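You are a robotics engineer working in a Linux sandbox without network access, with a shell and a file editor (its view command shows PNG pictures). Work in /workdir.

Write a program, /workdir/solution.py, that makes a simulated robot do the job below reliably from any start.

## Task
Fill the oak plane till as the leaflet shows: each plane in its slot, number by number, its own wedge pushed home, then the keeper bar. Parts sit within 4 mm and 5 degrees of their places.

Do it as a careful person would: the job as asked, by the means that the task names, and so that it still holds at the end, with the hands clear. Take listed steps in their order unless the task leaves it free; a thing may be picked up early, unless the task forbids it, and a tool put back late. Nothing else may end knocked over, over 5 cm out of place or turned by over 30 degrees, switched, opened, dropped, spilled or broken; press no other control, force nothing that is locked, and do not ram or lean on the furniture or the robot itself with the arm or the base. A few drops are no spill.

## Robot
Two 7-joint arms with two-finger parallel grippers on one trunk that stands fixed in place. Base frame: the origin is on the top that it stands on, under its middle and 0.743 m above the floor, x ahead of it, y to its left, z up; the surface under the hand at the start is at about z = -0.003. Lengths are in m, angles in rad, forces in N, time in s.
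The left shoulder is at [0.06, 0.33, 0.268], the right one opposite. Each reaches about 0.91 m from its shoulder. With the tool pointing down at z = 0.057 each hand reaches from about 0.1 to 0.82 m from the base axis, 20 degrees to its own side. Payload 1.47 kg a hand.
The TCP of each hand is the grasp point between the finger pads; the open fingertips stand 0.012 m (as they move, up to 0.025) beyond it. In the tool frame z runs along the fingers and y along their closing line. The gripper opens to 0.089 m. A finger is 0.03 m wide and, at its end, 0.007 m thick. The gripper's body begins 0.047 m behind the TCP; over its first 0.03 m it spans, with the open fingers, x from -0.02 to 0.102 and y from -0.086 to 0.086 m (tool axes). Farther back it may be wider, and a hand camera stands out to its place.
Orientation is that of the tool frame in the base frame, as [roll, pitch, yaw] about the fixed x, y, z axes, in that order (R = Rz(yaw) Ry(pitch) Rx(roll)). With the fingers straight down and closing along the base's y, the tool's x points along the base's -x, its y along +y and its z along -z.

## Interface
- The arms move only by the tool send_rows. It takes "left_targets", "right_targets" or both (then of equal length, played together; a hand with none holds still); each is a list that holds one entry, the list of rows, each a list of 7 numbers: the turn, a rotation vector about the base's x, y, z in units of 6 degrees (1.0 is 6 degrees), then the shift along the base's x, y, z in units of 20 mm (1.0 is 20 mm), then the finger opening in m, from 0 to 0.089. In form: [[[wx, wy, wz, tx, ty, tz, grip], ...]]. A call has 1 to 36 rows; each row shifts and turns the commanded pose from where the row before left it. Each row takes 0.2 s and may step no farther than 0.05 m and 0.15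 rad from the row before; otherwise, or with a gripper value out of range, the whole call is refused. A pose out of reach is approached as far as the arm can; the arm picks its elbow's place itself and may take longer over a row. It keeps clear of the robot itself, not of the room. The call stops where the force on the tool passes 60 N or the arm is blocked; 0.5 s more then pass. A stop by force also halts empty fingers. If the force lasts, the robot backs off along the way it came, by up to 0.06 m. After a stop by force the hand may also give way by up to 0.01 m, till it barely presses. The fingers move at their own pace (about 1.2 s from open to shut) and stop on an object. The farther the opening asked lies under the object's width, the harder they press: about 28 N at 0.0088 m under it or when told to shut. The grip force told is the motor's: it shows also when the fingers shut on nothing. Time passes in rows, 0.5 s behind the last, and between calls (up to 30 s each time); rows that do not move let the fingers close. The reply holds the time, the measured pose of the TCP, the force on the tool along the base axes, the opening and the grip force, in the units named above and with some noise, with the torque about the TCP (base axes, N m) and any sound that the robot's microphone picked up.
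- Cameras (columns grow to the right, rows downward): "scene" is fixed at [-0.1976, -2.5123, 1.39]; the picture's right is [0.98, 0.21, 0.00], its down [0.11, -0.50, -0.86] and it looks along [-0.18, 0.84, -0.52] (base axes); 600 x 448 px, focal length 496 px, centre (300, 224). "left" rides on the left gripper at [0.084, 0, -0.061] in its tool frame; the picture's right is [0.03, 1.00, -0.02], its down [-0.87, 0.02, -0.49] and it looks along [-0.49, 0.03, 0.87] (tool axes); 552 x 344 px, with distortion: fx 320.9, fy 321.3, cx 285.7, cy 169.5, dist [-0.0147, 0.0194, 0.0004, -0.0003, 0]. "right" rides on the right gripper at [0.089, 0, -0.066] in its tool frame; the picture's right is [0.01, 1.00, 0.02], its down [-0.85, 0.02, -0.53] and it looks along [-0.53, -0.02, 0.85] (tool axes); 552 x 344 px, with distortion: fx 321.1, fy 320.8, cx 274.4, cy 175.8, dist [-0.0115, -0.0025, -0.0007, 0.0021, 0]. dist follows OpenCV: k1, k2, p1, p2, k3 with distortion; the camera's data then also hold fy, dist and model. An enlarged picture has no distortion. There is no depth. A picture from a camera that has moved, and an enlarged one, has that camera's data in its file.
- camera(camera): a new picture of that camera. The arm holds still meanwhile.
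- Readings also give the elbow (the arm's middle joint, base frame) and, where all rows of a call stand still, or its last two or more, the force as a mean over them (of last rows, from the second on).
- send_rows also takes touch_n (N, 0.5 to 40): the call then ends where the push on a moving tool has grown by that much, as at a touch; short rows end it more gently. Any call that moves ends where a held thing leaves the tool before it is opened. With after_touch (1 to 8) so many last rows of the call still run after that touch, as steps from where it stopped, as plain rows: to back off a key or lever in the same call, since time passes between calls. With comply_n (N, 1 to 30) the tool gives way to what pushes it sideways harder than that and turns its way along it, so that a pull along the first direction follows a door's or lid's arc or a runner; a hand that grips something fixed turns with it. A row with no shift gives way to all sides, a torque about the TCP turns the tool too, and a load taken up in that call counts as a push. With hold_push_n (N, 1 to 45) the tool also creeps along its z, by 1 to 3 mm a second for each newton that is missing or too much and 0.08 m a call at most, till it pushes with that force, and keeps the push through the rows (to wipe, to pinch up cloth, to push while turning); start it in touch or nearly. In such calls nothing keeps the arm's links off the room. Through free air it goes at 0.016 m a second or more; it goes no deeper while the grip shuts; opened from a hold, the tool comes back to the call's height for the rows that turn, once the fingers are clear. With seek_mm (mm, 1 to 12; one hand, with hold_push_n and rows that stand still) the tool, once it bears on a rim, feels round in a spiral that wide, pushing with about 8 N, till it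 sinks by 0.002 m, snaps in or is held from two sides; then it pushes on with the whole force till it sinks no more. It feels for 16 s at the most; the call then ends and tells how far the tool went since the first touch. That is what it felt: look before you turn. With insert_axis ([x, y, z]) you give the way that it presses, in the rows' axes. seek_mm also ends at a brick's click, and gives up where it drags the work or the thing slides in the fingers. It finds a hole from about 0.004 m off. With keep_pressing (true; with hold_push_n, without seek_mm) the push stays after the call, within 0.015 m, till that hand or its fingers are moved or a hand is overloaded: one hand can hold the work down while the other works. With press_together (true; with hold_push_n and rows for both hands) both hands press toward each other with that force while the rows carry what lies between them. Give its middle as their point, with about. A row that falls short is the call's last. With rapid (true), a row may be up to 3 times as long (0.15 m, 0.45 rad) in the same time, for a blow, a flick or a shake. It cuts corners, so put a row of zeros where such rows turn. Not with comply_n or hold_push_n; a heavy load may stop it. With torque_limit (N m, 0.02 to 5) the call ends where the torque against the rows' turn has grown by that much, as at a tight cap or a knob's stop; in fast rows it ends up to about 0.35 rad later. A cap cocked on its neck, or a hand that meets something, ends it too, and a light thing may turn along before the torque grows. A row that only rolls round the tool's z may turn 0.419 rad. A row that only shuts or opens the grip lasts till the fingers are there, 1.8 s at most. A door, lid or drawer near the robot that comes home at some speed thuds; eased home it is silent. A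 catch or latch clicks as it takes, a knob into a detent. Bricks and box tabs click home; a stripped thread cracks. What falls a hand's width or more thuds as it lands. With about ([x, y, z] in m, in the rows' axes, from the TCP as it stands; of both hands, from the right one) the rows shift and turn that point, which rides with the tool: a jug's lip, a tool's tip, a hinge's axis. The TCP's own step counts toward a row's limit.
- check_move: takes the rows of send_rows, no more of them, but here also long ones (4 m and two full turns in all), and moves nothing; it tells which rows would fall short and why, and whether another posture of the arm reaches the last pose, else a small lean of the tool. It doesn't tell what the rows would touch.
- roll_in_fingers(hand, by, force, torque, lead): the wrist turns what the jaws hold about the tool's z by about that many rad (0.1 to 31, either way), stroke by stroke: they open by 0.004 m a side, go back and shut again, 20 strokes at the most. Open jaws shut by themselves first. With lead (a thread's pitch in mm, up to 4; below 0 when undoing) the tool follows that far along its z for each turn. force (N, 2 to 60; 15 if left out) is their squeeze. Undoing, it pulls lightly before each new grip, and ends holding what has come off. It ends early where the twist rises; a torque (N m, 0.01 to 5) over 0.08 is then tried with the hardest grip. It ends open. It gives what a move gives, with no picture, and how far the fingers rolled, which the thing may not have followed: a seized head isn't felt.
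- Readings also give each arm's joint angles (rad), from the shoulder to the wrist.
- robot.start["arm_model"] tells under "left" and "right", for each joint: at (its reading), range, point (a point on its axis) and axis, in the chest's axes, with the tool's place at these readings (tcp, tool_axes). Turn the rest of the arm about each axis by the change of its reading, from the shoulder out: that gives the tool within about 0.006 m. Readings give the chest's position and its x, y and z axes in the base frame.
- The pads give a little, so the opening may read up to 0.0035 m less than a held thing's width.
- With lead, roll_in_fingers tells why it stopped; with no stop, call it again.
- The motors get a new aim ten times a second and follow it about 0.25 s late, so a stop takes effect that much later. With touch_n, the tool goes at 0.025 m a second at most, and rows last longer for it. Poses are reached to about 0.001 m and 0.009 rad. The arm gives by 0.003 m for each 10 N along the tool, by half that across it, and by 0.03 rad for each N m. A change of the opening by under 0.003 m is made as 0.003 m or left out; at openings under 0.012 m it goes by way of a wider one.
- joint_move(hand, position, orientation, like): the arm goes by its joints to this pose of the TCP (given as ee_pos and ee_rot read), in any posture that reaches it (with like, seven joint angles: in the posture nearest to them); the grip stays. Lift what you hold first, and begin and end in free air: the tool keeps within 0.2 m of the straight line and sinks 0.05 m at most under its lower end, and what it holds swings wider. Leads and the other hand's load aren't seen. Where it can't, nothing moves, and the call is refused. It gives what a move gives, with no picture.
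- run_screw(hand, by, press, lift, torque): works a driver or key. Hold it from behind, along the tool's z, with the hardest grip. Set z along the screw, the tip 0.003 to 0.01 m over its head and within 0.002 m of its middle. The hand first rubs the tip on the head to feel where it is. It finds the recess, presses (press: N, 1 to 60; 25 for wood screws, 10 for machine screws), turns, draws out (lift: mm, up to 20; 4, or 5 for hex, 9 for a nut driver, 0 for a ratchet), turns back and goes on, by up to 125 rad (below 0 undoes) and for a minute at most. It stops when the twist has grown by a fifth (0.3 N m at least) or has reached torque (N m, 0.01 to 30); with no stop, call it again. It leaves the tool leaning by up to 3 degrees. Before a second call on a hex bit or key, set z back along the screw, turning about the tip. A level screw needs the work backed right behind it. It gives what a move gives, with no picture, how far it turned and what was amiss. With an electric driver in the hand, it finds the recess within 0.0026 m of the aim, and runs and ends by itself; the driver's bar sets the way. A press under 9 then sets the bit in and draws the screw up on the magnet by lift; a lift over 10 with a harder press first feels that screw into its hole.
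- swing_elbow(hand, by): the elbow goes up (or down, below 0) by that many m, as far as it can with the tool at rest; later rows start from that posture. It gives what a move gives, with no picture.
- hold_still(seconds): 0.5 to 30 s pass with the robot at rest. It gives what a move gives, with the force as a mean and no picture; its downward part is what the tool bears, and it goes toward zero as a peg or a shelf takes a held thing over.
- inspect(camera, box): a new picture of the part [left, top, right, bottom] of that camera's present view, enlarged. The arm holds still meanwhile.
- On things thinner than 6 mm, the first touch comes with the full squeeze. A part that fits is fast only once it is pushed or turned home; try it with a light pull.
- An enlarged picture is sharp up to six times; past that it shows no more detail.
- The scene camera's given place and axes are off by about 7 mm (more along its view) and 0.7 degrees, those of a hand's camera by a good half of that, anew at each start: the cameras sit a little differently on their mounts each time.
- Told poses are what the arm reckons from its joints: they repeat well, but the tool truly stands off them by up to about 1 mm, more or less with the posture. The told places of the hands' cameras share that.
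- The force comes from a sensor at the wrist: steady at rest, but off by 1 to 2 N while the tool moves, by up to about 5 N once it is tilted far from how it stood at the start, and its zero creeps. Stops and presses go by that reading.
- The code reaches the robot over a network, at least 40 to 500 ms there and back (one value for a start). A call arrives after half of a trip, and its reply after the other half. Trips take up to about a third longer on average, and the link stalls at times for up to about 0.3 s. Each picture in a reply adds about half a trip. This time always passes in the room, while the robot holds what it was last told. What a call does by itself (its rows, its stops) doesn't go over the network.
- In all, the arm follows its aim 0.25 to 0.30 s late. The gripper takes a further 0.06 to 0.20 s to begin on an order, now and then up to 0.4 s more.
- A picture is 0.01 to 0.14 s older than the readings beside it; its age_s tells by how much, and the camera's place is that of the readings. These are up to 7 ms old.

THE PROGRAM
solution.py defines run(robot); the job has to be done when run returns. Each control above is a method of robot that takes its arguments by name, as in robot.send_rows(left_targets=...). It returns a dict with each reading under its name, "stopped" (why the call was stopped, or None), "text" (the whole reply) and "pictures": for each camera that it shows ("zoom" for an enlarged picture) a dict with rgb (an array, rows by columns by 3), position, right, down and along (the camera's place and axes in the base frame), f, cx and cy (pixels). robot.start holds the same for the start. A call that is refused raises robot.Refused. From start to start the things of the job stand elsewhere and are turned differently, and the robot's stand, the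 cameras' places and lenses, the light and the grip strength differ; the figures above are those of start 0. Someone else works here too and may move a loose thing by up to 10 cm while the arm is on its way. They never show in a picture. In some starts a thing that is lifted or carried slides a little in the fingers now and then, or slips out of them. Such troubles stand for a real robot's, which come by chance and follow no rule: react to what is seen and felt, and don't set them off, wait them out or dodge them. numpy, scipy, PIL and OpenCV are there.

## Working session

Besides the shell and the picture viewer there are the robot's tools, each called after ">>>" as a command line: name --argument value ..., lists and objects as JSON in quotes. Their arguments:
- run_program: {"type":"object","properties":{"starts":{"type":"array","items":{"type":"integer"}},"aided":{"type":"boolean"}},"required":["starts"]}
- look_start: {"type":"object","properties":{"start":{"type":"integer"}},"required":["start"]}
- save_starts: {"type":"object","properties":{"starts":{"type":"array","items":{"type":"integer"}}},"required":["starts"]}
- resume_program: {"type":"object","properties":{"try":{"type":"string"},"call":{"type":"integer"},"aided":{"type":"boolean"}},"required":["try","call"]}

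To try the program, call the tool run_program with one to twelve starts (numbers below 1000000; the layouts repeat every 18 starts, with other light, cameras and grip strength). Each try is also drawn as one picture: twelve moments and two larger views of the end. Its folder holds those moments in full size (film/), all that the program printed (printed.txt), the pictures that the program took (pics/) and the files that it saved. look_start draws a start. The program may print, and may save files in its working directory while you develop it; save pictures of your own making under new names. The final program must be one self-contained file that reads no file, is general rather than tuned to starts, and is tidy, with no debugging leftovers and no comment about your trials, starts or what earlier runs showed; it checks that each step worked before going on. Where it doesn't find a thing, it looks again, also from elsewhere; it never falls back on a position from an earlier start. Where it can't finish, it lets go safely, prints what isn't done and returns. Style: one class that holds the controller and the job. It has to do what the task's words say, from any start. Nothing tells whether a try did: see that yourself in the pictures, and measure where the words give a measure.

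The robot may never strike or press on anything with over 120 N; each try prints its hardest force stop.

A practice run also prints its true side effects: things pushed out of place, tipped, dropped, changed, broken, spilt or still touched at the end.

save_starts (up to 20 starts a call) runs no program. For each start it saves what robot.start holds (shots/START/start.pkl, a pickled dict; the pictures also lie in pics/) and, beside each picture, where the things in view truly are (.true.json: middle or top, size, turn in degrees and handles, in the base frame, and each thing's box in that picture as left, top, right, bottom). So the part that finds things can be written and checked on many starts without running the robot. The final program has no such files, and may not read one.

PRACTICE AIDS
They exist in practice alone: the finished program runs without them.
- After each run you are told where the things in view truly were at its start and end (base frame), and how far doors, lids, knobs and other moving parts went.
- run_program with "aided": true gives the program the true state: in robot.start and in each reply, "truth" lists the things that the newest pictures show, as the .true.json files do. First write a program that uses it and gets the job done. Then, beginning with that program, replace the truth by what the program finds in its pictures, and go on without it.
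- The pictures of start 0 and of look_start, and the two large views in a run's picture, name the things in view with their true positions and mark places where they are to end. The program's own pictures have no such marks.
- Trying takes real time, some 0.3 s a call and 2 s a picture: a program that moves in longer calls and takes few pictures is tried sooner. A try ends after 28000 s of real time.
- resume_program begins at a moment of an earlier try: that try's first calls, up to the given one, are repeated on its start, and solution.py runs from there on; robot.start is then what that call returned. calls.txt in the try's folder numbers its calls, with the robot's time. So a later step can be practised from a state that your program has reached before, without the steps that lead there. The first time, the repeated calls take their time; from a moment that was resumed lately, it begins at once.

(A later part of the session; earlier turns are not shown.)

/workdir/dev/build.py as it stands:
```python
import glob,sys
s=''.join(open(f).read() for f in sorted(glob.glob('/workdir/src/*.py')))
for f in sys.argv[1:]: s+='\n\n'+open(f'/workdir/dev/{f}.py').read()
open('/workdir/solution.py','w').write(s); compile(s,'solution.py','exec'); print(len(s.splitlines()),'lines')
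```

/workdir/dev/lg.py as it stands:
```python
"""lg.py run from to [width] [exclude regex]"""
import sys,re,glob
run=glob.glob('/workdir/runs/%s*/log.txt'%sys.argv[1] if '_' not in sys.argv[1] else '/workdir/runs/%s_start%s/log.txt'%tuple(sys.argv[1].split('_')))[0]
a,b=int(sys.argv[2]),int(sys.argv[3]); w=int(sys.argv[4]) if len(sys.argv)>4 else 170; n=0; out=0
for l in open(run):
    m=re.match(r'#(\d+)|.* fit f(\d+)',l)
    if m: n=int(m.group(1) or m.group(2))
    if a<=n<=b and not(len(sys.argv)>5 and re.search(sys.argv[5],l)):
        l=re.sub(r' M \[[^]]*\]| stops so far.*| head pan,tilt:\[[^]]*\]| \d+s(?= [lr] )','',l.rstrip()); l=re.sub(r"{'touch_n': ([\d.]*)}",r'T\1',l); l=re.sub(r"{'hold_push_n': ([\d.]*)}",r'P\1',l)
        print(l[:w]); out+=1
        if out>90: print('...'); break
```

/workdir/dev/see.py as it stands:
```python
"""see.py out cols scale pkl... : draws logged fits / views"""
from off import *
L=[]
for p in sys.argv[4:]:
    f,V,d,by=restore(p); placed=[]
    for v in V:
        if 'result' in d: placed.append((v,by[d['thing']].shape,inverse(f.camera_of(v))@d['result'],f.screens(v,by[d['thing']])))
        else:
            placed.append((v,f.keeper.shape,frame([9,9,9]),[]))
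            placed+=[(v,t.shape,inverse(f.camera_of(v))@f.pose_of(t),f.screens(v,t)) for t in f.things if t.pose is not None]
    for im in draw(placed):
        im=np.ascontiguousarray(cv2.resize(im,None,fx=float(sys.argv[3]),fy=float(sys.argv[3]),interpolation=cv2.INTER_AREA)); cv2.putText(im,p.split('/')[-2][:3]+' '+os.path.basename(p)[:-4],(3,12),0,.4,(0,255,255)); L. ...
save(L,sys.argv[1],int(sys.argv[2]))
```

```bash
cd /workdir; python3 dev/build.py; ls runs | tail -30; for r in runs/019* runs/020* runs/021* runs/022* runs/023*; do echo == $r; cut -c1-200 $r/printed.txt | head -24; done
```

```text
1703 lines
013_start14
014_start1
014_start2
014_start4
014_start7
015_start1
015_start4
016_start0
016_start1
016_start2
016_start3
017_start10
017_start4
017_start5
017_start6
017_start7
017_start8
017_start9
018_start11
018_start12
018_start13
018_start14
018_start15
018_start16
018_start17
019_start12
020_start12
021_start12
022_start12
023_start13
== runs/019_start12
[2.  0.2 0.3] F [ 2.   1.  -0.7] M [-0.1 -0.  -0.1] [-179.7    5.5   -1.5] W [-57.2  -0.2   1.6] tilt 56 yaw 179.0 | P [0.328, 0.192, 0.052] 0 
[2.1 0.4 0.5] F [-0.5  1.2 -1.3] M [-0.1 -0.  -0.1] [-179.7    5.5   -1.4] W [-56.7  -0.1   2.4] tilt 56 yaw 179.0 | P [0.328, 0.192, 0.052] 0 
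[3.3 0.7 0.9] F [-3.3  0.7 -0.4] M [-0.1 -0.1 -0.1] [-179.7    5.4   -1.5] W [-56.4  -0.2   1.1] tilt 55 yaw 179.0 | P [0.33, 0.192, 0.052] 0 
[3.6 1.5 0.9] F [-7.6 -0.1 -0.3] M [-0.2  0.  -0.2] [-179.7    5.6   -1.4] W [-57.2   0.8   1.6] tilt 55 yaw 179.0 | P [0.33, 0.192, 0.052] 0 
[4.1 2.9 1.7] F [-14.6  -0.6   0.2] M [-0.2  0.2 -0.3] [-179.5    5.9   -1.1] W [-56.7   1.8   2.4] tilt 56 yaw 177.0 | P [0.33, 0.192, 0.052] 0 
[7.7 3.6 1.9] F [-18.4  -1.1   1.4] M [-0.2  0.4 -0.3] [-179.4    6.2   -1.1] W [-53.2   1.8   2.3] tilt 56 yaw 176.0 | P [0.33, 0.192, 0.052] 0 
[12.7  3.7  2.3] F [-19.2  -1.7   1.2] M [-0.2  0.4 -0.3] [-179.3    6.2   -1.1] W [-49.    1.9   1.7] tilt 56 yaw 176.0 | P [0.33, 0.192, 0.052] 0 
[18.2  4.   2.5] F [-19.3  -1.9   1.7] M [-0.2  0.3 -0.3] [-179.4    6.1   -1.1] W [-42.8   2.    2.1] tilt 56 yaw 176.0 | P [0.33, 0.192, 0.052] 0 
[24.7  4.   2.2] F [-19.1  -2.2   1.8] M [-0.2  0.3 -0.3] [-179.4    6.1   -1.1] W [-37.2   1.1   1.7] tilt 56 yaw 176.0 | P [0.33, 0.193, 0.052] 1 
[26.5  4.   2.2] F [-18.8  -2.1   2. ] M [-0.2  0.3 -0.3] [-179.4    6.1   -1.1] W [-35.9   1.1   1.9] tilt 56 yaw 176.0 | P [0.33, 0.193, 0.052] 1 
[28.5  4.   2.2] F [-18.9  -2.    1.7] M [-0.2  0.3 -0.3] [-179.4    6.1   -1.1] W [-33.8   1.1   1.6] tilt 56 yaw 176.0 | P [0.33, 0.193, 0.052] 1 
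[30.3  4.1  2.2] F [-19.1  -1.8   1.8] M [-0.2  0.3 -0.3] [-179.4    6.1   -1.1] W [-32.4   1.2   1.8] tilt 56 yaw 176.0 | P [0.33, 0.193, 0.052] 1 
[32.1  3.9  2.2] F [-19.3  -2.    2. ] M [-0.2  0.3 -0.3] [-179.4    6.1   -1.1] W [-30.3   1.2   1.5] tilt 56 yaw 176.0 | P [0.33, 0.193, 0.052] 1 
[34.3  3.9  2. ] F [-18.8  -2.1   2. ] M [-0.2  0.4 -0.3] [-179.4    6.1   -1.1] W [-29.    1.2   1.8] tilt 56 yaw 176.0 | P [0.33, 0.193, 0.052] 1 
[37.4  3.7  3. ] F [-17.4  -2.1   2.7] M [-0.2  0.2 -0.3] [-179.4    6.    -1.2] W [-25.7   1.3   3. ] tilt 56 yaw 176.0 | P [0.33, 0.193, 0.052] 1 
[38.7  3.9  3.4] F [-17.7  -1.9   2.7] M [-0.2  0.3 -0.3] [-179.4    5.9   -1.2] W [-24.4   1.3   3.3] tilt 56 yaw 176.0 | P [0.33, 0.193, 0.052] 1 
[40.8  3.4  3.3] F [-18.4  -2.3   2.7] M [-0.2  0.3 -0.3] [-179.4    6.    -1.2] W [-22.3   1.3   2.9] tilt 56 yaw 176.0 | P [0.33, 0.193, 0.052] 1 
[43.5  3.9  3.2] F [-18.4  -3.    2.6] M [-0.2  0.3 -0.3] [-179.5    6.    -1.2] W [-19.6   1.4   3.4] tilt 56 yaw 176.0 | P [0.33, 0.193, 0.052] 1 
[44.4  3.5  3.4] F [-18.1  -1.9   2.6] M [-0.2  0.3 -0.3] [-179.4    6.    -1.2] W [-18.8   1.4   2.9] tilt 56 yaw 176.0 | P [0.33, 0.193, 0.052] 1 
[47.1  3.9  3.1] F [-18.6  -2.7   2.2] M [-0.3  0.2 -0.4] [-179.5    6.1   -1.2] W [-16.7   1.4   2.5] tilt 56 yaw 176.0 | P [0.33, 0.193, 0.052] 1 
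[48.7  3.4  2.9] F [-18.4  -2.1   2. ] M [-0.2  0.3 -0.3] [-179.4    6.1   -1.1] W [-14.5   1.4   2.2] tilt 56 yaw 177.0 | P [0.33, 0.193, 0.052] 1 
[51.3  3.9  2.9] F [-18.6  -3.1   2.1] M [-0.2  0.3 -0.3] [-179.6    6.1   -1.2] W [-12.4   1.5   1.9] tilt 56 yaw 176.0 | P [0.33, 0.193, 0.052] 1 
[52.5  3.7  2.7] F [-18.4  -2.1   1.6] M [-0.2  0.3 -0.3] [-179.4    6.1   -1.1] W [-11.1   1.5   2.1] tilt 56 yaw 176.0 | P [0.33, 0.193, 0.052] 1 
[54.2  4.   2.5] F [-18.5  -2.9   1.5] M [-0.2  0.3 -0.3] [-179.6    6.1   -1.2] W [-10.3   1.5   1.6] tilt 56 yaw 176.0 | P [0.331, 0.193, 0.052] 1 
== runs/020_start12
[37.2  3.5  4.7] F [-18.1  -2.5   3.6] M [-0.3  0.3 -0.4] [-179.3    6.    -1.1] W [-26.    1.3   4.4] tilt 57 yaw 176.0 | P [0.329, 0.193, 0.052] 0 
[39.1  3.9  4.5] F [-17.8  -2.2   3.5] M [-0.2  0.3 -0.3] [-179.4    5.9   -1.1] W [-23.8   1.3   4. ] tilt 57 yaw 176.0 | P [0.329, 0.193, 0.052] 1 
[40.7  3.5  4.6] F [-18.1  -2.5   3.1] M [-0.2  0.3 -0.3] [-179.3    6.    -1.1] W [-23.1   1.3   3.5] tilt 57 yaw 176.0 | P [0.33, 0.193, 0.052] 1 
[42.9  3.6  4.6] F [-18.4  -2.2   3.5] M [-0.2  0.3 -0.3] [-179.3    6.    -1.1] W [-20.9   1.4   3.2] tilt 57 yaw 176.0 | P [0.33, 0.193, 0.052] 1 
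[45.5  3.7  4.4] F [-18.   -2.2   3.2] M [-0.2  0.3 -0.3] [-179.3    6.    -1.1] W [-18.8   1.4   2.9] tilt 57 yaw 176.0 | P [0.33, 0.193, 0.052] 1 
[47.1  3.8  4.4] F [-18.4  -2.9   3.2] M [-0.3  0.3 -0.4] [-179.4    6.    -1.1] W [-16.7   1.4   2.5] tilt 57 yaw 176.0 | P [0.33, 0.193, 0.052] 1 
[48.8  3.6  3.9] F [-18.3  -2.3   3.4] M [-0.2  0.3 -0.3] [-179.3    6.    -1.1] W [-15.3   1.4   2.8] tilt 57 yaw 176.0 | P [0.33, 0.193, 0.052] 1 
[50.9  3.8  4. ] F [-18.5  -2.5   2.8] M [-0.2  0.3 -0.3] [-179.3    6.    -1.1] W [-13.2   1.5   2.5] tilt 57 yaw 176.0 | P [0.33, 0.193, 0.052] 1 
[52.6  4.3  3.8] F [-18.4  -3.4   3.2] M [-0.2  0.3 -0.3] [-179.4    6.    -1.1] W [-11.9   1.5   2.7] tilt 57 yaw 176.0 | P [0.33, 0.193, 0.052] 1 
[53.7  4.1  3.9] F [-19.3  -2.9   2.9] M [-0.2  0.2 -0.3] [-179.3    5.9   -1. ] W [-10.5   1.5   2.9] tilt 57 yaw 176.0 | P [0.33, 0.193, 0.052] 1 
[56.1  4.4  3.3] F [-19.8  -3.    2.7] M [-0.3  0.3 -0.4] [-179.3    6.    -1. ] W [-8.4  1.5  2.6] tilt 57 yaw 176.0 | P [0.33, 0.193, 0.052] 1 
[56.4  4.7  3.3] F [-21.8  -3.7   2.4] M [-0.3  0.3 -0.4] [-179.3    6.1   -0.9] W [-8.4  1.5  2.6] tilt 57 yaw 176.0 | P [0.33, 0.193, 0.052] 1 
[61.2  4.2  2.5] F [-18.3  -2.8   2. ] M [-0.3  0.2 -0.3] [-179.6    6.    -1. ] W [-7.6  1.5  2.1] tilt 57 yaw 176.0 | P [0.33, 0.193, 0.052] 1 
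[61.4  4.3  2.6] F [-20.8  -3.7   2. ] M [-0.3  0.3 -0.4] [-179.5    6.    -0.9] W [-7.6  1.5  2.1] tilt 57 yaw 176.0 | P [0.33, 0.193, 0.052] 1 
[61.4  4.4  2.5] F [-23.1  -4.6   1.7] M [-0.4  0.3 -0.4] [-179.5    6.2   -0.8] W [-7.6  1.5  2.1] tilt 57 yaw 176.0 | P [0.33, 0.193, 0.052] 1 
[66.5  4.   1.9] F [-18.6  -3.6   1.4] M [-0.3  0.3 -0.3] [-179.5    6.1   -0.9] W [-6.3  1.6  2.3] tilt 56 yaw 176.0 | P [0.33, 0.193, 0.052] 1 
[66.7  4.4  1.9] F [-22.5  -5.9   0.9] M [-0.4  0.3 -0.4] [-179.6    6.2   -0.8] W [-6.3  1.6  2.3] tilt 56 yaw 176.0 | P [0.33, 0.193, 0.052] 2 
== runs/021_start12
[ 9.2 -0.4  0.1] F [-0.8 -0.  -0.3] M [ 0.  -0.1  0. ] [-179.8  -14.8   -1.3] W [-8.4  0.6  2.6] tilt 57 yaw 178.0 | P [0.33, 0.192, 0.052] 0 
[12.2  0.8 -0.3] F [-0.8 -0.  -0.2] M [-0.  -0.1  0. ] [-179.8  -14.8   -1.3] W [-8.4  0.6  2.6] tilt 57 yaw 178.0 | P [0.33, 0.192, 0.052] 0 
[12.6  0.5  0.3] F [-3.5 -0.4 -0.7] M [-0.  -0.1  0. ] [-179.9  -14.8   -1.3] W [-8.4  0.6  2.6] tilt 57 yaw 178.0 | P [0.33, 0.192, 0.052] 0 
[12.7  0.   0.7] F [-12.5   0.5  -3. ] M [0.  0.  0.1] [-179.8  -14.7   -1.3] W [-8.4  0.6  2.6] tilt 57 yaw 178.0 | P [0.33, 0.192, 0.052] 0 
[13.  -0.6  1. ] F [-15.    1.   -3.3] M [0.  0.  0.1] [-179.8  -14.7   -1.3] W [-8.4  0.6  2.6] tilt 57 yaw 178.0 | P [0.33, 0.192, 0.052] 0 
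[13.2 -0.6  1.4] F [-21.1   0.6  -4.3] M [0.  0.1 0.1] [-179.9  -14.6   -1.2] W [-8.4  0.6  2.6] tilt 57 yaw 178.0 | P [0.33, 0.192, 0.052] 0 
[13.3 -0.9  1.6] F [-29.2   0.5  -7.2] M [0.  0.2 0.2] [-179.9  -14.4   -1.2] W [-7.6  0.6  2.1] tilt 57 yaw 178.0 | P [0.33, 0.192, 0.052] 0 
[13.5 -1.4  1.6] F [-31.4   1.1  -7.2] M [-0.   0.2  0.2] [-179.9  -14.4   -1.2] W [-7.6 -0.4  2.1] tilt 57 yaw 178.0 | P [0.33, 0.192, 0.052] 0 
[13.7 -1.3  2.1] F [-37.7   0.5  -8.9] M [0.  0.3 0.2] [-179.9  -14.3   -1.2] W [-7.6 -0.4  2.1] tilt 57 yaw 178.0 | P [0.331, 0.192, 0.052] 0 
[14.5 -1.5  3.1] F [-40.2   0.8  -9.1] M [-0.   0.4  0.2] [180.  -14.3  -1.2] W [-8.1 -0.4  1.3] tilt 57 yaw 179.0 | P [0.331, 0.192, 0.052] 0 
[15.2 -2.2  3.4] F [-46.3   1.3 -10.5] M [-0.1  0.5  0.2] [180.  -14.2  -1.1] W [-7.6 -0.4  2.1] tilt 57 yaw 179.0 | P [0.331, 0.192, 0.052] 0 
[15.8 -2.7  3.3] F [-48.9   1.9 -10.2] M [-0.1  0.6  0.3] [180.  -14.2  -1. ] W [-6.8 -0.4  1.6] tilt 57 yaw 179.0 | P [0.331, 0.192, 0.052] 0 
[16.3 -2.   3.4] F [-52.2   1.5 -11.3] M [-0.   0.6  0.2] [179.9 -14.1  -1.1] W [-6.3 -0.4  2.3] tilt 56 yaw 179.0 | P [0.331, 0.192, 0.052] 0 
== runs/022_start12
[12.  -0.1 -0.2] F [-0.7  0.1 -0.3] M [-0.  -0.1  0. ] [-179.8  -14.8   -1.3] W [-8.4  0.6  2.6] tilt 57 yaw 178.0 | P [0.33, 0.192, 0.052] 0 
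[12.1 -0.4 -0.3] F [-2.1 -0.2  0.6] M [ 0.  -0.1  0. ] [-179.9  -14.9   -1.3] W [-8.4  0.6  2.6] tilt 57 yaw 178.0 | P [0.33, 0.192, 0.052] 0 
[12.5 -0.5 -0.4] F [-7.4  0.8  1.4] M [ 0.  -0.1  0.1] [-179.9  -15.    -1.3] W [-8.4  0.6  2.6] tilt 57 yaw 178.0 | P [0.33, 0.192, 0.052] 0 
[12.5 -0.3 -0.4] F [-11.5   0.9   1.7] M [ 0.  -0.1  0.1] [-179.9  -15.1   -1.3] W [-8.4  0.6  2.6] tilt 57 yaw 178.0 | P [0.33, 0.192, 0.052] 0 
[12.6 -0.6 -0.5] F [-15.7   1.1   1.8] M [ 0.  -0.1  0.1] [-180.   -15.2   -1.2] W [-7.6  0.6  2.1] tilt 57 yaw 178.0 | P [0.33, 0.192, 0.052] 0 
[12.8 -1.7 -1.1] F [-17.    1.4   3.8] M [ 0.  -0.1  0.1] [179.9 -15.4  -1.2] W [-7.6 -0.4  2.1] tilt 57 yaw 179.0 | P [0.33, 0.192, 0.052] 0 
[14.  -2.2 -1.5] F [-18.    0.7   3.9] M [ 0.  -0.1  0.1] [179.8 -15.5  -1.2] W [-6.3 -0.4  2.3] tilt 56 yaw 179.0 | P [0.33, 0.192, 0.052] 0 
[15.4 -2.2 -3. ] F [-17.9   0.8   3.4] M [ 0.  -0.1  0.1] [179.9 -15.4  -1.2] W [-4.7 -0.4  1.2] tilt 56 yaw 179.0 | P [0.33, 0.192, 0.052] 0 
[16.9 -2.2 -4.6] F [-18.3   0.5   3.7] M [ 0.  -0.1  0.1] [179.9 -15.4  -1.2] W [-3.9 -0.4  0.7] tilt 55 yaw 179.0 | P [0.33, 0.192, 0.052] 0 
[18.3 -2.5 -4.6] F [-19.7   0.8   3.8] M [ 0.  -0.1  0.1] [179.9 -15.5  -1.2] W [-1.8 -0.3  0.4] tilt 55 yaw 180.0 | P [0.33, 0.192, 0.052] 0 
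[19.4 -2.2 -4.7] F [-20.8   0.1   5. ] M [ 0.  -0.2  0.1] [179.8 -15.7  -1.2] W [-1.8 -0.3  0.4] tilt 55 yaw 179.0 | P [0.33, 0.192, 0.052] 0 
[19.9 -3.  -4.8] F [-22.4   2.2   7.7] M [ 0.1 -0.2  0.1] [179.8 -15.9  -1.3] W [-0.4 -0.3  0.6] tilt 55 yaw 180.0 | P [0.33, 0.192, 0.052] 0 
[20.2 -3.1 -4.8] F [-24.4   2.    7.6] M [ 0.1 -0.2  0.1] [179.8 -15.9  -1.2] W [-0.4 -0.3  0.6] tilt 55 yaw -180.0 | P [0.33, 0.192, 0.052] 0 
[20.6 -3.6 -4.7] F [-25.4   2.3  11. ] M [ 0.1 -0.3  0.2] [179.7 -16.2  -1.2] W [ 0.4 -1.3  0.1] tilt 55 yaw -179.0 | P [0.33, 0.192, 0.052] 0 
[20.9 -3.6 -4.7] F [-30.5   2.7  10.8] M [ 0.1 -0.2  0.1] [179.7 -16.3  -1.2] W [ 0.4 -1.3  0.1] tilt 55 yaw -179.0 | P [0.33, 0.192, 0.052] 0 
[16.3  0.1 -8.8] F [-0.5 -0.  -0.3] M [-0.  -0.1  0. ] [-179.8  -14.9   -1.3] W [ 0.4 -0.3  0.1] tilt 55 yaw -180.0 | P [0.33, 0.192, 0.052] 0 
== runs/023_start13
[ 254.7 -307.8   38.4] [180.    9.8   6.7] [0.5, -0.2, -0.1] [0.04, 0.08, -0.03] 0.0151 ([0.3, -0.302, 0.014], 0, 0.001) ([0.298, -0.303, 0.0], 0, -0.007)
['left_mean force: [0.01, -0.23, 0.14]', 'right_mean force: [0.46, -0.28, 0.14]'] ['left_mean force', 'right_mean force']
[ 254.6 -307.7   40.9] [180.   10.    6.8] [0.4, -0.3, -1.5] [0.03, 0.14, -0.02] 0.0151 ([0.3, -0.302, 0.016], 0, 0.003) ([0.297, -0.303, 0.002], 0, -0.005)
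[ 255.7 -312.2   41.5] [-172.5    9.9    7.8] [-1.5, 0.9, 3.5] [-0.38, -0.07, -0.13] 0.0156 ([0.301, -0.303, 0.017], 3, 0.005) ([0.298, -0.303, 0.004], 2, -0.007)
[ 254.7 -303.8   40.1] [172.7   9.6   5.7] [-1.4, -2.0, 2.8] [0.44, 0.06, 0.13] 0.0161 ([0.301, -0.301, 0.016], 1, 0.004) ([0.298, -0.302, 0.003], 1, -0.007)
[ 254.8 -307.2   41.2] [179.8  10.1   6.6] [0.2, -0.6, -1.9] [0.08, 0.1, -0.03] 0.0151 ([0.3, -0.302, 0.016], 1, 0.003) ([0.298, -0.302, 0.003], 1, -0.007)
[ 255.4 -312.5   41.6] [-172.5   10.     7.9] [-0.6, 1.0, 2.5] [-0.24, -0.02, -0.05] 0.0156 ([0.301, -0.304, 0.018], 3, 0.005) ([0.298, -0.304, 0.005], 3, -0.007)
[ 254.3 -303.5   40.5] [172.3   9.6   5.4] [-1.0, -2.3, 3.3] [0.43, 0.04, 0.05] 0.0161 ([0.301, -0.301, 0.017], 2, 0.005) ([0.298, -0.302, 0.004], 2, -0.007)
[ 254.8 -307.9   40.8] [-179.8   10.2    6.7] [0.1, -0.4, -1.8] [0.03, 0.09, -0.03] 0.0151 ([0.3, -0.303, 0.017], 2, 0.004) ([0.298, -0.303, 0.003], 2, -0.007)
[ 255.3 -312.    41.4] [-172.6    9.9    7.9] [-0.8, 1.1, 2.7] [-0.32, 0.01, -0.1] 0.0156 ([0.301, -0.304, 0.018], 3, 0.005) ([0.298, -0.303, 0.005], 3, -0.007)
[ 254.6 -303.4   40.5] [172.5   9.8   5.5] [-0.7, -2.0, 3.5] [0.54, 0.09, 0.05] 0.0161 ([0.301, -0.301, 0.018], 2, 0.005) ([0.298, -0.302, 0.004], 2, -0.007)
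[ 254.9 -308.5   40.6] [-179.8   10.3    6.8] [0.4, -0.6, -1.7] [0.07, 0.13, -0.03] 0.0151 ([0.301, -0.303, 0.017], 2, 0.004) ([0.298, -0.303, 0.004], 2, -0.006)
[ 255.6 -308.5   51.5] [-179.8   10.2    6.8] [0.5, -0.3, -2.0] [0.03, 0.16, -0.02] 0.0151 ([0.301, -0.303, 0.028], 2, 0.015) ([0.298, -0.303, 0.015], 2, 0.004)
```

>>> run_program --starts '[18]'

```text
start 18: the program ran to its end; ended at 858 s after 371 calls; force stops 0; side effects: none; picture: runs/024_start18/film.png
truly, at the start (base frame, m): black plane middle [0.351, 0.301, 0.03], turned 174.0 degrees; black wedge middle [0.312, -0.105, 0.016], turned -171.0 degrees; orange plane middle [0.35, 0.249, 0.03], turned -179.0 degrees; orange wedge middle [0.332, -0.239, 0.016], turned -171.0 degrees; cream plane middle [0.28, 0.379, 0.03], turned -8.0 degrees; cream wedge middle [0.522, -0.169, 0.008], turned 102.0 degrees; red plane middle [0.25, 0.546, 0.03], turned 176.0 degrees; red wedge middle [0.325, -0.194, 0.016], turned -171.0 degrees; brown plane middle [0.277, 0.437, 0.03], turned -4.0 degrees; brown wedge middle [0.319, -0.15, 0.016], turned -171.0 degrees; keeper bar middle [0.292, -0.364, 0.003], turned 21.0 degrees; leaflet middle [0.61, 0.17, 0.129], turned -78.0 degrees; oak plane till middle [0.351, 0.079, 0.051], turned -88.0 degrees; wedge rest middle [0.323, -0.194, 0.004], turned -81.0 degrees
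truly, at the end (base frame, m): black plane middle [0.352, 0.185, 0.05], turned -178.0 degrees; black wedge middle [0.341, 0.186, 0.088], turned -179.0 degrees; orange plane middle [0.351, 0.142, 0.05], turned -178.0 degrees; orange wedge middle [0.316, 0.14, 0.128], turned -178.0 degrees; cream plane middle [0.354, 0.093, 0.05], turned -179.0 degrees; cream wedge middle [0.522, -0.169, 0.008], turned 102.0 degrees; red plane middle [0.355, 0.04, 0.05], turned -178.0 degrees; red wedge middle [0.325, -0.194, 0.016], turned -171.0 degrees; brown plane middle [0.357, -0.017, 0.05], turned -179.0 degrees; brown wedge middle [0.318, -0.149, 0.016], turned -171.0 degrees; keeper bar middle [0.292, -0.364, 0.003], turned 21.0 degrees
Trouble: the black wedge slipped out of the right hand.
Trouble: the orange wedge won't enter its mortise.
Trouble: the orange wedge slipped out of the left hand.
Trouble: the orange wedge is nowhere to be seen.
Trouble: there is no way to hold the orange wedge.
Trouble: there is no way to hold the orange wedge.
Trouble: the orange wedge is nowhere to be seen.
Trouble: there is no way to hold the orange wedge.
Trouble: there is no way to hold the orange wedge.
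Not in place: orange wedge, cream wedge, red wedge, brown wedge, oak keeper.
```

```bash
cd /workdir; for r in runs/016_* runs/017_* runs/018_*; do n=$(grep -c slipped $r/log.txt); if [ $n -gt 0 ]; then echo == $r; grep -B3 -A1 "slipped" $r/log.txt | sed -E 's/ M \[[^]]*\]//; s/head pan.*//' | cut -c1-190; fi; done
```

```text
== runs/016_start1
 TRUE cream plane [0.254,0.447,0.008] 3.0 90 [-0.008,0.025] by [2. -38. -17.]
#89 187s l go<put_in 5 [253.7 484.7 100.4] [-179.9 0. 5.5] F [-0.3,-0.5,0.1] g 0.0 23 STOP row 1 : the held thing left the tool
 TRUE cream plane [0.252,0.443,0.007] 2.0 90 [-0.008,0.021] by [-2. -4. -1.]
!! Trouble: the cream plane slipped out of the left hand.
== cream plane 1 #89
== runs/016_start3
#72 173s l set_fingers<close_on 1 [340.6 226.7 83.4] [179.9 0. -179.3] F [-0.1,-0.2,0.3] g 26.8 27 
#73 175s l pick<fetch 4 [340.9 226.7 123.6] [179.9 0. -179.3] F [0.2,0.0,0.1] g 0.0 9 STOP row 4 : the held thing left the tool
 TRUE orange plane [0.338,0.217,0.037] 179.0 5 [-0.001,0.074] by [-3. -10. 1.]
!! Trouble: the orange plane slipped out of the left hand.
== orange plane 1 #73
--
#145 309s l set_fingers<close_on 1 [419.2 339.8 69.5] [179.9 0. -5.3] F [-0.3,-0.1,0.2] g 42.8 28 
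#146 311s l pick<fetch 4 [419.6 339.9 109.9] [179.9 0.1 -5.3] F [0.2,-0.3,0.0] g 20.8 1 STOP row 4 : the held thing left the tool
 TRUE brown plane [0.415,0.329,0.036] 168.0 0 [-0.001,0.072] by [-3. -11. 0.]
!! Trouble: the brown plane slipped out of the left hand.
== brown plane 1 #146
--
 TRUE brown plane [0.414,0.329,0.076] 168.0 0 [0.039,0.113] by [-1. 1. 40.]
#162 338s l go<put_in 5 [414.9 328. 211.1] [179.9 0. -12.5] F [0.0,-0.1,0.1] g 5.3 2 STOP row 5 : the held thing left the tool
 TRUE brown plane [0.415,0.338,0.036] 165.0 0 [-0.001,0.072] by [1. 9. -40.]
!! Trouble: the brown plane slipped out of the left hand.
== brown plane 3 #162
== runs/017_start5
 TRUE red wedge [0.345,-0.08,0.131] -142.0 9 [0.117,0.144] by [85. -28. -99.]
 MOVED brown wedge [0.32,-0.048,0.124] -142.0 9 [0.11,0.137] by [62. -35. -93.]
 MOVED wedge rest [0.344,-0.084,0.117] -52.0 9 [0.094,0.139] by [97. -30. -108.]
!! Trouble: the red wedge slipped out of the left hand.
#344 737s l set_fingers<let_go 1 [321.3 56.5 285.8] [-168.4 29.8 21.3] F [-0.3,0.1,-0.3] g 8.1 0 
== runs/017_start7
#295 598s r set_fingers<close_on 1 [306.1 -372.3 18. ] [179.9 0.1 17. ] F [0.4,-0.3,-0.3] g 23.2 27 
#296 600s r pick<fetch 4 [305.9 -372.1 57.8] [179.9 0.1 17. ] F [0.5,0.0,-0.6] g 0.0 12 STOP row 4 : the held thing left the tool
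 TRUE oak keeper [0.307,-0.377,-0.003] 18.0 0 [-0.01,0.004] by [1. -5. 0.]
!! Trouble: the oak keeper slipped out of the right hand.
#297 601s r set_fingers<let_go 1 [306. -372.1 57.6] [179.9 0.1 17. ] F [0.4,0.0,-0.5] g 8.0 0 
== runs/018_start11
#95 213s l go<put_in 5 [238.3 523.2 217.8] [179.9 0.1 177.8] F [0.1,0.3,0.4] g 0.0 9 STOP row 5 : the held thing left the tool 
 TRUE cream plane [0.229,0.47,0.011] 0.0 90 [-0.005,0.027] by [-10. -53. -60.]
 MOVED red plane [0.243,0.408,0.031] -177.0 0 [-0.005,0.067] by [0. -3. 0.]
!! Trouble: the cream plane slipped out of the left hand.
#96 214s l set_fingers<let_go 1 [238.4 523. 217.6] [180. 0.1 177.8] F [0.1,0.3,0.4] g 8.1 0 
== runs/018_start17
 TRUE orange plane [0.253,0.495,0.067] -140.0 0 [0.032,0.102] by [0. -1. 40.]
#74 184s l go<put_in 5 [253.9 496.1 212.9] [179.9 -0.1 40.3] F [0.2,-0.2,-0.1] g 0.0 10 STOP row 5 : the held thing left the tool heard:thud
 TRUE orange plane [0.213,0.542,0.005] -127.0 90 [-0.009,0.018] by [-40. 47. -62.]
!! Trouble: the orange plane slipped out of the left hand.
#75 185s l set_fingers<let_go 1 [253.9 496.1 212.8] [179.9 -0.1 40.3] F [0.2,-0.1,-0.1] g 8.2 0 
--
#165 355s l close_on<pick 4 {'touch_n': 6} [332.6 180.2 72.9] [-179.9 -0.1 -6.3] F [0.3,-0.5,0.2] g 47.6 0 
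#166 356s l set_fingers<close_on 1 [332.2 180. 73.1] [-179.9 -0.1 -6.3] F [-0.1,-0.1,0.2] g 36.4 24 
#167 358s l pick<fetch 4 [331.5 180.6 113. ] [-179.9 -0.2 -6.3] F [0.3,-0.3,-0.1] g 4.1 2 STOP row 4 : the held thing left the tool
!! Trouble: the red plane slipped out of the left hand.
#168 359s l set_fingers<let_go 1 [331.8 180.4 113.4] [-179.9 -0.2 -6.3] F [0.3,-0.3,0.0] g 10.9 0 
--
#363 685s r set_fingers<close_on 1 [408.3 -361.3 30. ] [180. -29.9 -0.3] F [-0.5,-0.4,-0.2] g 11.6 24 
#364 687s r pick<fetch 4 [407.8 -361.1 70.3] [-179.8 -30. -0.2] F [-0.7,0.1,0.1] g 0.0 19 STOP row 4 : the held thing left the tool
 TRUE cream wedge [0.459,-0.383,-0.003] 179.0 90 [-0.009,0.003] by [-1. -22. -6.]
!! Trouble: the cream wedge slipped out of the right hand.
#365 688s r set_fingers<let_go 1 [408.2 -361.2 70.2] [-179.9 -30. -0.2] F [-0.7,-0.2,-0.1] g 8.2 0 
--
#399 757s r set_fingers<close_on 1 [486.9 -438.8 20. ] [179.9 0.1 177. ] F [-0.2,0.1,0.2] g 15.3 24 
#400 759s r pick<fetch 4 [486.2 -438.8 60. ] [179.9 0.1 176.9] F [-0.3,0.2,0.1] g 0.0 18 STOP row 4 : the held thing left the tool
 TRUE cream wedge [0.48,-0.414,0.003] 169.0 0 [-0.009,0.015] by [1. 29. 6.]
!! Trouble: the cream wedge slipped out of the right hand.
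#401 760s r set_fingers<let_go 1 [486.4 -438.8 59.9] [179.8 0.1 177. ] F [-0.6,0.3,-0.1] g 8.2 0 
```

```bash
cd /workdir; cat runs/018_start17/printed.txt; grep -n "==" runs/018_start17/log.txt | tr '\n' ' '
```

```text
#74 Trouble: the orange plane slipped out of the left hand.
#167 Trouble: the red plane slipped out of the left hand.
#297 Trouble: the orange wedge won't enter its mortise.
#311 Trouble: the left arm has no free way.
#364 Trouble: the cream wedge slipped out of the right hand.
#381 Trouble: the fingers didn't get round the cream wedge.
#400 Trouble: the cream wedge slipped out of the right hand.
#543 The till is filled.
calls 543 clock 1022
43:== black plane 0 #44 77:== orange plane 0 #65 93:== orange plane 1 #76 175:== cream plane 0 #137 210:== red plane 0 #159 223:== red plane 1 #169 261:== brown plane 0 #195 294:== black wedge 0 #215 344:== orange wedge 0 #243 462:== orange wedge 1 #304 480:== orange wedge 2 #315 528:== cream wedge 0 #341 563:== cream wedge 1 #366 581:== cream wedge 2 #381 604:== cream wedge 3 #402 657:== red wedge 0 #435 726:== brown wedge 0 #476 801:== oak keeper 0 #520 
```

```bash
cd /workdir; python3 dev/lg.py 018_17 250 300 165 'reg |oak_till|orange_plane' | head -75
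```

```text
#250 l close_on<pick 6 [226.5 -181.9 76. ] [-175.9 -10. -6.5] F [0.5,-0.3,0.1] g 22.1 0
#251 l close_on<pick 4 T6 [226.7 -178.7 36.1] [-175.9 -10. -6.5] F [0.5,-0.4,0.1] g 22.1 0
#252 l set_fingers<close_on 1 [226.7 -178.8 36.3] [-176. -10. -6.5] F [0.5,-0.6,0.5] g 9.9 24
 MOVED orange wedge [0.275,-0.182,0.012] 174.0 3 [0.0,0.024] by [0. 2. 0.]
 MOVED red wedge [0.266,-0.27,0.012] 174.0 0 [0.0,0.023] by [0. 2. 0.]
#253 l pick<fetch 4 [226.5 -178.6 76. ] [-175.9 -10. -6.5] F [0.6,-0.4,-0.1] g 9.9 24
 TRUE orange wedge [0.276,-0.182,0.052] 174.0 3 [0.039,0.064] by [1. 0. 40.]
#254 l go<put_in 6 [226.4 -178.8 203.5] [-175.9 -10. -6.5] F [0.5,-0.3,-0.2] g 9.9 23
 TRUE orange wedge [0.275,-0.182,0.179] 174.0 3 [0.167,0.191] by [-1. 0. 127.]
#255 l go<put_in 9 [239.7 73.2 220.2] [179.9 44.8 -5.8] F [0.8,-0.5,0.1] g 9.9 24
 TRUE orange wedge [0.248,0.072,0.166] 174.0 55 [0.109,0.223] by [-27. 254. -13.]
#256 r swing swing_to<go [280.3 -38.1 299.9] dq 0.04 F [-0.5,0.4,0.0] g 15.6
#257 r go<aim_camera 3 [280.8 -37.9 261.7] [180. 19.4 -80.9] F [-0.6,0.1,0.0] g 15.6 0
#258 r set_fingers<aim_camera 1 [280.8 -38. 261.7] [180. 19.4 -80.9] F [-0.4,0.4,0.1] g 88.7 0
 fit f0260_orange_wedge in_hand share 0.78 of 37 change [-0.3 -0.3 0.7 -0. -0.2 -0.1] ERR [-0.3 0.2 0.6] 0.2
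#261 l line_up<enter 4 [241.1 74.4 199.9] [179.7 45.2 -5.9] F [0.9,-0.3,0.4] g 9.9 24
 TRUE orange wedge [0.248,0.073,0.146] 174.0 55 [0.088,0.203] by [0. 1. -20.]
 fit f0263_orange_wedge in_hand share 0.71 of 39 change [0.8 0.1 -0.2 -0. 0.1 -0. ] ERR [1. 0.4 -0.5] -0.1
#264 l line_up<enter 3 [241.1 74.4 200. ] [179.7 45.2 -5.9] F [0.7,-0.3,0.3] g 9.9 24
#265 l enter<put_in 14 T6 [244.1 73.8 194.8] [179.7 45.2 -5.9] F [0.7,-0.5,0.0] g 9.9 24 STOP row 8 : touch
 TRUE orange wedge [0.252,0.073,0.141] 174.0 55 [0.083,0.198] by [4. 0. -5.]
#266 l enter<put_in 3 [241.6 74.2 197.9] [-179.7 45.3 -5.5] F [0.8,-0.3,0.1] g 9.9 24
 TRUE orange wedge [0.249,0.074,0.144] 175.0 55 [0.086,0.201] by [-3. 1. 3.]
#267 l enter<put_in 2 T5 [239.6 75.2 203.8] [-179.7 45.3 -5.5] F [0.8,-0.4,0.1] g 9.9 24
 TRUE orange wedge [0.247,0.075,0.15] 175.0 55 [0.093,0.208] by [-2. 1. 6.]
 fit f0269_orange_wedge in_hand share 0.77 of 36 change [-0.8 0.3 0.3 0. -0.2 0.1] ERR [0.3 -0.2 0.2] -0.3
#270 l line_up<enter 3 [240.4 76. 200.7] [-179.7 45.3 -6. ] F [0.7,-0.6,0.0] g 9.9 24
 TRUE orange wedge [0.248,0.076,0.147] 174.0 55 [0.089,0.204] by [1. 1. -3.]
#271 l enter<put_in 14 T6 [243.3 76.1 194.8] [-179.7 45.3 -6. ] F [0.5,-0.4,0.4] g 9.9 24 STOP row 7 : touch
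 TRUE orange wedge [0.251,0.075,0.141] 174.0 55 [0.083,0.198] by [3. -1. -6.]
#272 l enter<put_in 3 [241.3 75.6 197.6] [-179.7 45.3 -6. ] F [0.8,-0.3,0.1] g 9.9 24
 TRUE orange wedge [0.249,0.075,0.144] 174.0 55 [0.086,0.201] by [-2. 0. 3.]
#273 l enter<put_in 2 T5 [240.5 75.7 203. ] [179.6 45.2 -6. ] F [0.9,-0.5,0.0] g 9.9 24
 TRUE orange wedge [0.248,0.075,0.149] 174.0 55 [0.092,0.207] by [-1. 0. 5.]
 fit f0275_orange_wedge in_hand share 0.71 of 39 change [0.5 -0.2 0.1 0. 0.1 0.1] ERR [0.7 -0.3 0. ] 0.1
#276 l line_up<enter 3 [240.5 73.5 200.9] [179.6 45.2 -6. ] F [0.7,-0.4,-0.1] g 9.9 24
 TRUE orange wedge [0.248,0.073,0.147] 174.0 55 [0.09,0.204] by [0. -2. -2.]
#277 l enter<put_in 14 T6 [244.1 72.5 194.3] [179.9 44.8 -6.3] F [0.3,-0.3,0.6] g 9.9 24 STOP row 8 : touch
 TRUE orange wedge [0.252,0.072,0.14] 174.0 55 [0.083,0.198] by [4. -1. -7.]
#278 l enter<put_in 3 [241.6 73.2 197.3] [179.9 44.7 -6.3] F [0.9,-0.6,-0.2] g 9.9 24
 TRUE orange wedge [0.25,0.072,0.143] 174.0 55 [0.086,0.201] by [-2. 0. 3.]
#279 l enter<put_in 2 T5 [240.1 73.6 204.2] [179.6 45.2 -5.9] F [0.7,-0.6,-0.1] g 9.9 24
 TRUE orange wedge [0.248,0.073,0.15] 174.0 55 [0.093,0.207] by [-2. 1. 7.]
 fit f0281_orange_wedge in_hand share 0.74 of 39 change [-0.2 0.3 0.1 0. -0.1 0. ] ERR [0.2 -0.2 0.5] 0.2
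#282 l line_up<enter 3 [240. 74.9 201. ] [179.7 45.2 -5.9] F [0.9,-0.5,-0.1] g 9.9 24
 TRUE orange wedge [0.248,0.074,0.147] 174.0 55 [0.089,0.204] by [0. 1. -3.]
#283 l enter<put_in 14 T6 [243.4 74.5 194.7] [179.7 45.2 -5.9] F [0.7,-0.5,0.6] g 9.9 24 STOP row 7 : touch
 TRUE orange wedge [0.251,0.074,0.141] 174.0 55 [0.083,0.198] by [3. 0. -6.]
#284 l enter<put_in 3 [241.3 74.1 197.6] [179.7 45.2 -5.9] F [0.9,-0.4,-0.1] g 9.9 24
 TRUE orange wedge [0.249,0.073,0.144] 174.0 55 [0.086,0.201] by [-2. -1. 3.]
#285 l enter<put_in 2 T5 [240.3 73.9 203.9] [179.7 45.2 -6.4] F [0.8,-0.5,-0.3] g 9.9 24
 TRUE orange wedge [0.248,0.073,0.15] 174.0 55 [0.093,0.207] by [-1. 0. 6.]
 fit f0287_orange_wedge in_hand share 0.73 of 39 change [0.2 -0.2 0.1 0. 0.1 0. ] ERR [0.6 -0.1 0.1] -0.2
#288 l line_up<enter 3 [240.5 77.7 201.1] [179.7 45.2 -6.4] F [0.8,-0.6,-0.1] g 9.9 24
 TRUE orange wedge [0.248,0.077,0.147] 174.0 55 [0.09,0.205] by [0. 4. -3.]
#289 l enter<put_in 14 T6 [243.6 77.1 194.9] [179.7 45.3 -6.4] F [0.5,-0.5,0.4] g 9.9 24 STOP row 8 : touch
 TRUE orange wedge [0.251,0.076,0.141] 174.0 55 [0.083,0.198] by [3. -1. -6.]
#290 l enter<put_in 3 [241.6 76.9 197.6] [179.7 45.2 -6.4] F [0.8,-0.6,-0.1] g 9.9 24
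 TRUE orange wedge [0.249,0.076,0.144] 174.0 55 [0.086,0.201] by [-2. 0. 3.]
#291 l enter<put_in 2 T5 [240.1 77.7 204.1] [179.7 45.2 -6.4] F [0.9,-0.5,-0.2] g 9.9 24
 TRUE orange wedge [0.248,0.077,0.15] 174.0 55 [0.093,0.208] by [-1. 1. 6.]
 fit f0293_orange_wedge in_hand share 0.78 of 40 change [-0.5 -0.1 0.3 -0. -0.2 -0. ] ERR [0.4 -0.4 0.8] -0.3
#294 l line_up<enter 3 [240.4 72. 200.4] [179.7 45.2 -6.4] F [0.9,-0.4,-0.1] g 9.9 24
 TRUE orange wedge [0.248,0.071,0.147] 174.0 55 [0.089,0.204] by [0. -6. -3.]
#295 l enter<put_in 14 T6 [243.2 72. 194.4] [179.7 45.3 -6.4] F [0.7,-0.5,0.1] g 9.9 24 STOP row 7 : touch
 TRUE orange wedge [0.251,0.071,0.141] 174.0 55 [0.083,0.198] by [3. 0. -6.]
#296 l enter<put_in 3 [241. 71.4 197.6] [179.7 45.2 -6.4] F [0.7,-0.6,-0.1] g 9.9 24
 TRUE orange wedge [0.249,0.071,0.144] 174.0 55 [0.086,0.201] by [-2. 0. 3.]
#297 l enter<put_in 2 T5 [239.8 72.2 203.9] [-179.6 45.4 -5.9] F [1.0,-0.6,-0.3] g 9.9 24
 TRUE orange wedge [0.248,0.072,0.15] 175.0 55 [0.093,0.207] by [-1. 1. 6.]
!! Trouble: the orange wedge won't enter its mortise.
#298 r swing swing_to<go [269.5 -495.1 480.7] dq 0.01 F [-0.1,0.2,-0.4] g 88.7
#299 l go<set_down 6 [240.3 72.4 254.4] [-179.6 45.4 -5.9] F [1.0,-0.5,-0.4] g 9.9 24
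 TRUE orange wedge [0.248,0.072,0.2] 174.0 55 [0.143,0.258] by [0. 0. 50.]
#300 l go<set_down 11 [491.1 280.6 253.9] [-179.8 -10.1 -0.2] F [0.5,-0.7,-0.3] g 9.9 23
```

```bash
cd /workdir; python3 dev/lg.py 018_17 258 264 165 'TRUE' | head; python3 dev/lg.py 018_17 304 341 165 'reg |TRUE' | head -50; cd dev; python3 see.py ../pics/a.png 2 1 ../runs/018_start17/f0263_orange_wedge.pkl ../runs/018_start17/f0263_orange_plane.pkl
```

```text
#258 r set_fingers<aim_camera 1 [280.8 -38. 261.7] [180. 19.4 -80.9] F [-0.4,0.4,0.1] g 88.7 0
 fit f0260_oak_till measure_place share 0.76 of 185 change [-0.9 0.7 0.1 0. 0. 0.1] ERR [-1.6 1.1 -0. ] 0.2
 fit f0260_orange_plane measure_place share 0.78 of 58 change [0.2 0.2 0. 0. 0. 0. ] ERR [-2.3 -0.1 0.2] 0.3
 reg l [-0.1 0. 0.1 -0. 0. 0. ] 0.57 of 5
 reg r [0. -0.2 -0.1 -0. -0. 0.1] 0.79 of 53
 fit f0260_orange_wedge in_hand share 0.78 of 37 change [-0.3 -0.3 0.7 -0. -0.2 -0.1] ERR [-0.3 0.2 0.6] 0.2
#261 l line_up<enter 4 [241.1 74.4 199.9] [179.7 45.2 -5.9] F [0.9,-0.3,0.4] g 9.9 24
 fit f0263_oak_till measure_place share 0.78 of 187 change [0.1 -0.3 0.1 0. 0. -0.1] ERR [-1.4 0.8 0.1] 0.1
 fit f0263_orange_plane measure_place share 0.81 of 55 change [-0.1 0.1 0. 0. 0. -0. ] ERR [-2.2 -0.2 0.4] 0.2
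 reg l [-0. 0.1 0.1 -0. 0. 0. ] 0.65 of 6
#304 l let_go<set_down 5 [491.5 280.2 88.1] [-179.8 -9.8 -0.1] F [0.6,-0.6,-0.3] g 16.7 0
== orange wedge 1 #304
 grip left (4,40,13,3,0) open 14
#305 l set_fingers<pick 1 [491.7 280.2 88. ] [-179.8 -9.8 -0.1] F [0.7,-0.6,-0.3] g 24.1 0
#306 l pick<fetch 6 [484.8 280.3 129. ] [179.5 -39.7 0.5] F [0.6,-0.5,-0.4] g 24.1 0
 fit f0307_orange_wedge pick share 0.90 of 36 change [1. 0.7 -0.1 0. 0. 0. ] ERR [-0. -0.3 0.1] 0.0
#308 l close_on<pick 6 [487.1 281.5 70.1] [179.6 -40.2 0.3] F [0.6,-0.5,-0.4] g 24.1 0
#309 l close_on<pick 4 T6 [486.2 281.1 29.4] [179.7 -40.2 0.3] F [0.6,-0.5,-0.3] g 24.1 0
#310 l set_fingers<close_on 1 [486.2 281. 29.3] [179.6 -40.2 0.3] F [0.6,-0.5,-0.2] g 9.9 24
 MOVED orange wedge [0.541,0.281,0.003] -180.0 1 [-0.009,0.015] by [0. 0. 0.]
#311 l pick<fetch 4 [486.3 281.3 69.4] [179.6 -40.2 0.3] F [0.5,-0.6,-0.6] g 9.9 24
!! Trouble: the left arm has no free way.
#312 l go<set_down 9 [492.3 293.2 74.3] [179.5 -39.9 30. ] F [0.6,-0.8,-0.7] g 9.9 24
#313 l set_down<empty_hands 14 T6 [493.1 293.2 29.2] [179.5 -39.9 30. ] F [0.6,-0.7,-0.1] g 9.9 24 STOP row 14 : touch
#314 l set_fingers<let_go 1 [493.2 293.2 29.2] [179.5 -39.9 30.5] F [0.8,-0.5,-0.3] g 17.3 0
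#315 l let_go<set_down 5 [492.1 293.7 88.7] [179.5 -39.9 30.4] F [0.7,-0.7,-0.4] g 17.3 0
== orange wedge 2 #315
 grip left (4,50,13,3,0) open 14
#316 l set_fingers<pick 1 [492.4 293.7 89. ] [179.5 -39.9 30.5] F [0.7,-0.7,-0.5] g 24.1 0
#317 l swing swing_to<pick [491.4 293.2 128.1] dq 0.06 F [0.6,-0.6,-0.5] g 24.1
 fit f0318_orange_wedge pick share 0.91 of 37 change [0.7 -0.3 -0.1 0. 0. -0.3] ERR [-0.2 0.2 0.1] -0.3
#319 l close_on<pick 6 [491.6 292. 68.3] [-179.6 -50. 29.5] F [0.7,-0.7,-0.2] g 24.1 0
#320 l close_on<pick 4 T6 [491.9 291.9 28.6] [179.9 -49.9 29.9] F [0.6,-1.0,-0.3] g 24.1 0
#321 l set_fingers<close_on 1 [491.9 292.4 28.5] [179.6 -49.8 30.1] F [0.5,-0.6,-0.2] g 9.9 24
#322 l pick<fetch 4 [492.3 292.3 68.5] [179.6 -49.8 30.2] F [0.6,-0.7,-0.8] g 9.9 24
#323 l go<put_in 7 [491.9 292.5 259.8] [179.6 -49.8 30.2] F [0.6,-0.5,-0.8] g 9.9 24
#324 l go<put_in 14 [235. 75.4 259.3] [-180. 5.2 -5.8] F [0.7,-0.7,-0.3] g 9.9 24
#325 l go<put_in 3 [235.3 75.5 227.6] [-180. 5.2 -5.8] F [0.6,-0.7,-0.1] g 9.9 24
#326 r swing swing_to<go [279.7 -37.3 299.9] dq 0.05 F [-0.8,0.0,0.0] g 88.7
#327 r go<aim_camera 3 [280.1 -37.6 262.3] [-179.8 19.4 -80.9] F [-0.5,0.2,0.4] g 88.7 0
 fit f0329_oak_till measure_place share 0.77 of 313 change [0.1 0.1 0.1 0. 0. 0. ] ERR [-0.3 0.2 0.9] 0.0
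 fit f0329_orange_plane measure_place share 0.74 of 75 change [1.5 0. 0. 0. 0. -0. ] ERR [-0.2 -0.6 1.1] -0.0
 fit f0329_orange_wedge in_hand share 0.78 of 51 change [-0.5 0.2 1.1 0. -0.1 0.1] ERR [0.3 0.4 0.4] 0.4
#330 l line_up<enter 4 [238.7 75.2 206.6] [179.6 5.1 -5.9] F [0.7,-0.7,-0.1] g 9.9 24
 fit f0332_oak_till measure_place share 0.77 of 296 change [-0. 0. 0. 0. 0. -0.] ERR [-0.3 0.2 0.9] -0.0
 fit f0332_orange_plane measure_place share 0.78 of 71 change [0.5 0. -0. 0. 0. 0. ] ERR [0.4 -0.6 1.1] -0.0
 fit f0332_orange_wedge in_hand share 0.80 of 49 change [-0.2 -0.2 0.3 -0. -0. -0. ] ERR [0.9 -0.4 0.4] -0.3
#333 l line_up<enter 3 [238.7 75.1 206.7] [179.6 5.1 -5.9] F [0.7,-0.6,-0.1] g 9.9 24
#334 l enter<put_in 14 T6 [248.9 73.4 188.3] [179.8 5.3 -5.8] F [0.2,0.2,0.2] g 9.9 24
 fit f0336_oak_till measure_place share 0.81 of 301 change [0. 0.1 -0.2 0. 0. 0. ] ERR [-0.3 0.3 0.7] 0.0
 fit f0336_orange_plane measure_place share 0.83 of 67 change [-0.1 -0.1 0. 0. 0. 0. ] ERR [0.2 0.4 0.9] -0.0
 fit f0336_orange_wedge in_hand share 0.81 of 41 change [0.5 0.4 -0.1 0. -0.1 -0. ] ERR [1.1 0.4 0.5] -0.0
#337 l drive<put_in 21 T22 [277.2 70. 147.3] [179.7 5.6 -6. ] F [0.4,-0.7,0.6] g 9.9 24 STOP row 18 : touch
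#338 l drive<put_in 1 [277.1 70.1 147.4] [179.8 5.3 -6. ] F [0.7,-0.4,0.5] g 9.9 24
#339 l set_fingers<let_go 1 [277.1 70.1 147.3] [179.8 5.3 -6. ] F [0.7,-0.5,0.1] g 17.3 0
#340 l let_go<put_in 5 [277.2 70.7 207.7] [179.8 5.2 -5.9] F [0.7,-0.5,-0.2] g 17.3 0
 fit f0341_oak_till measure_place share 0.81 of 154 change [0.3 -0.1 0.1 0. 0. 0.1] ERR [-0.1 0.2 0.8] 0.1
 fit f0341_orange_plane measure_place share 0.83 of 46 change [-0. 0.2 0. 0. 0. 0. ] ERR [0.4 -0.5 1.1] 0.1
 fit f0341_orange_wedge seat share 0.81 of 44 change [1. -0. 0.1 0. 0. 0. ] ERR [1.1 0.7 -0.3] 0.1
 off place [1. -0. 0.1 0. 0. 0. ]
```

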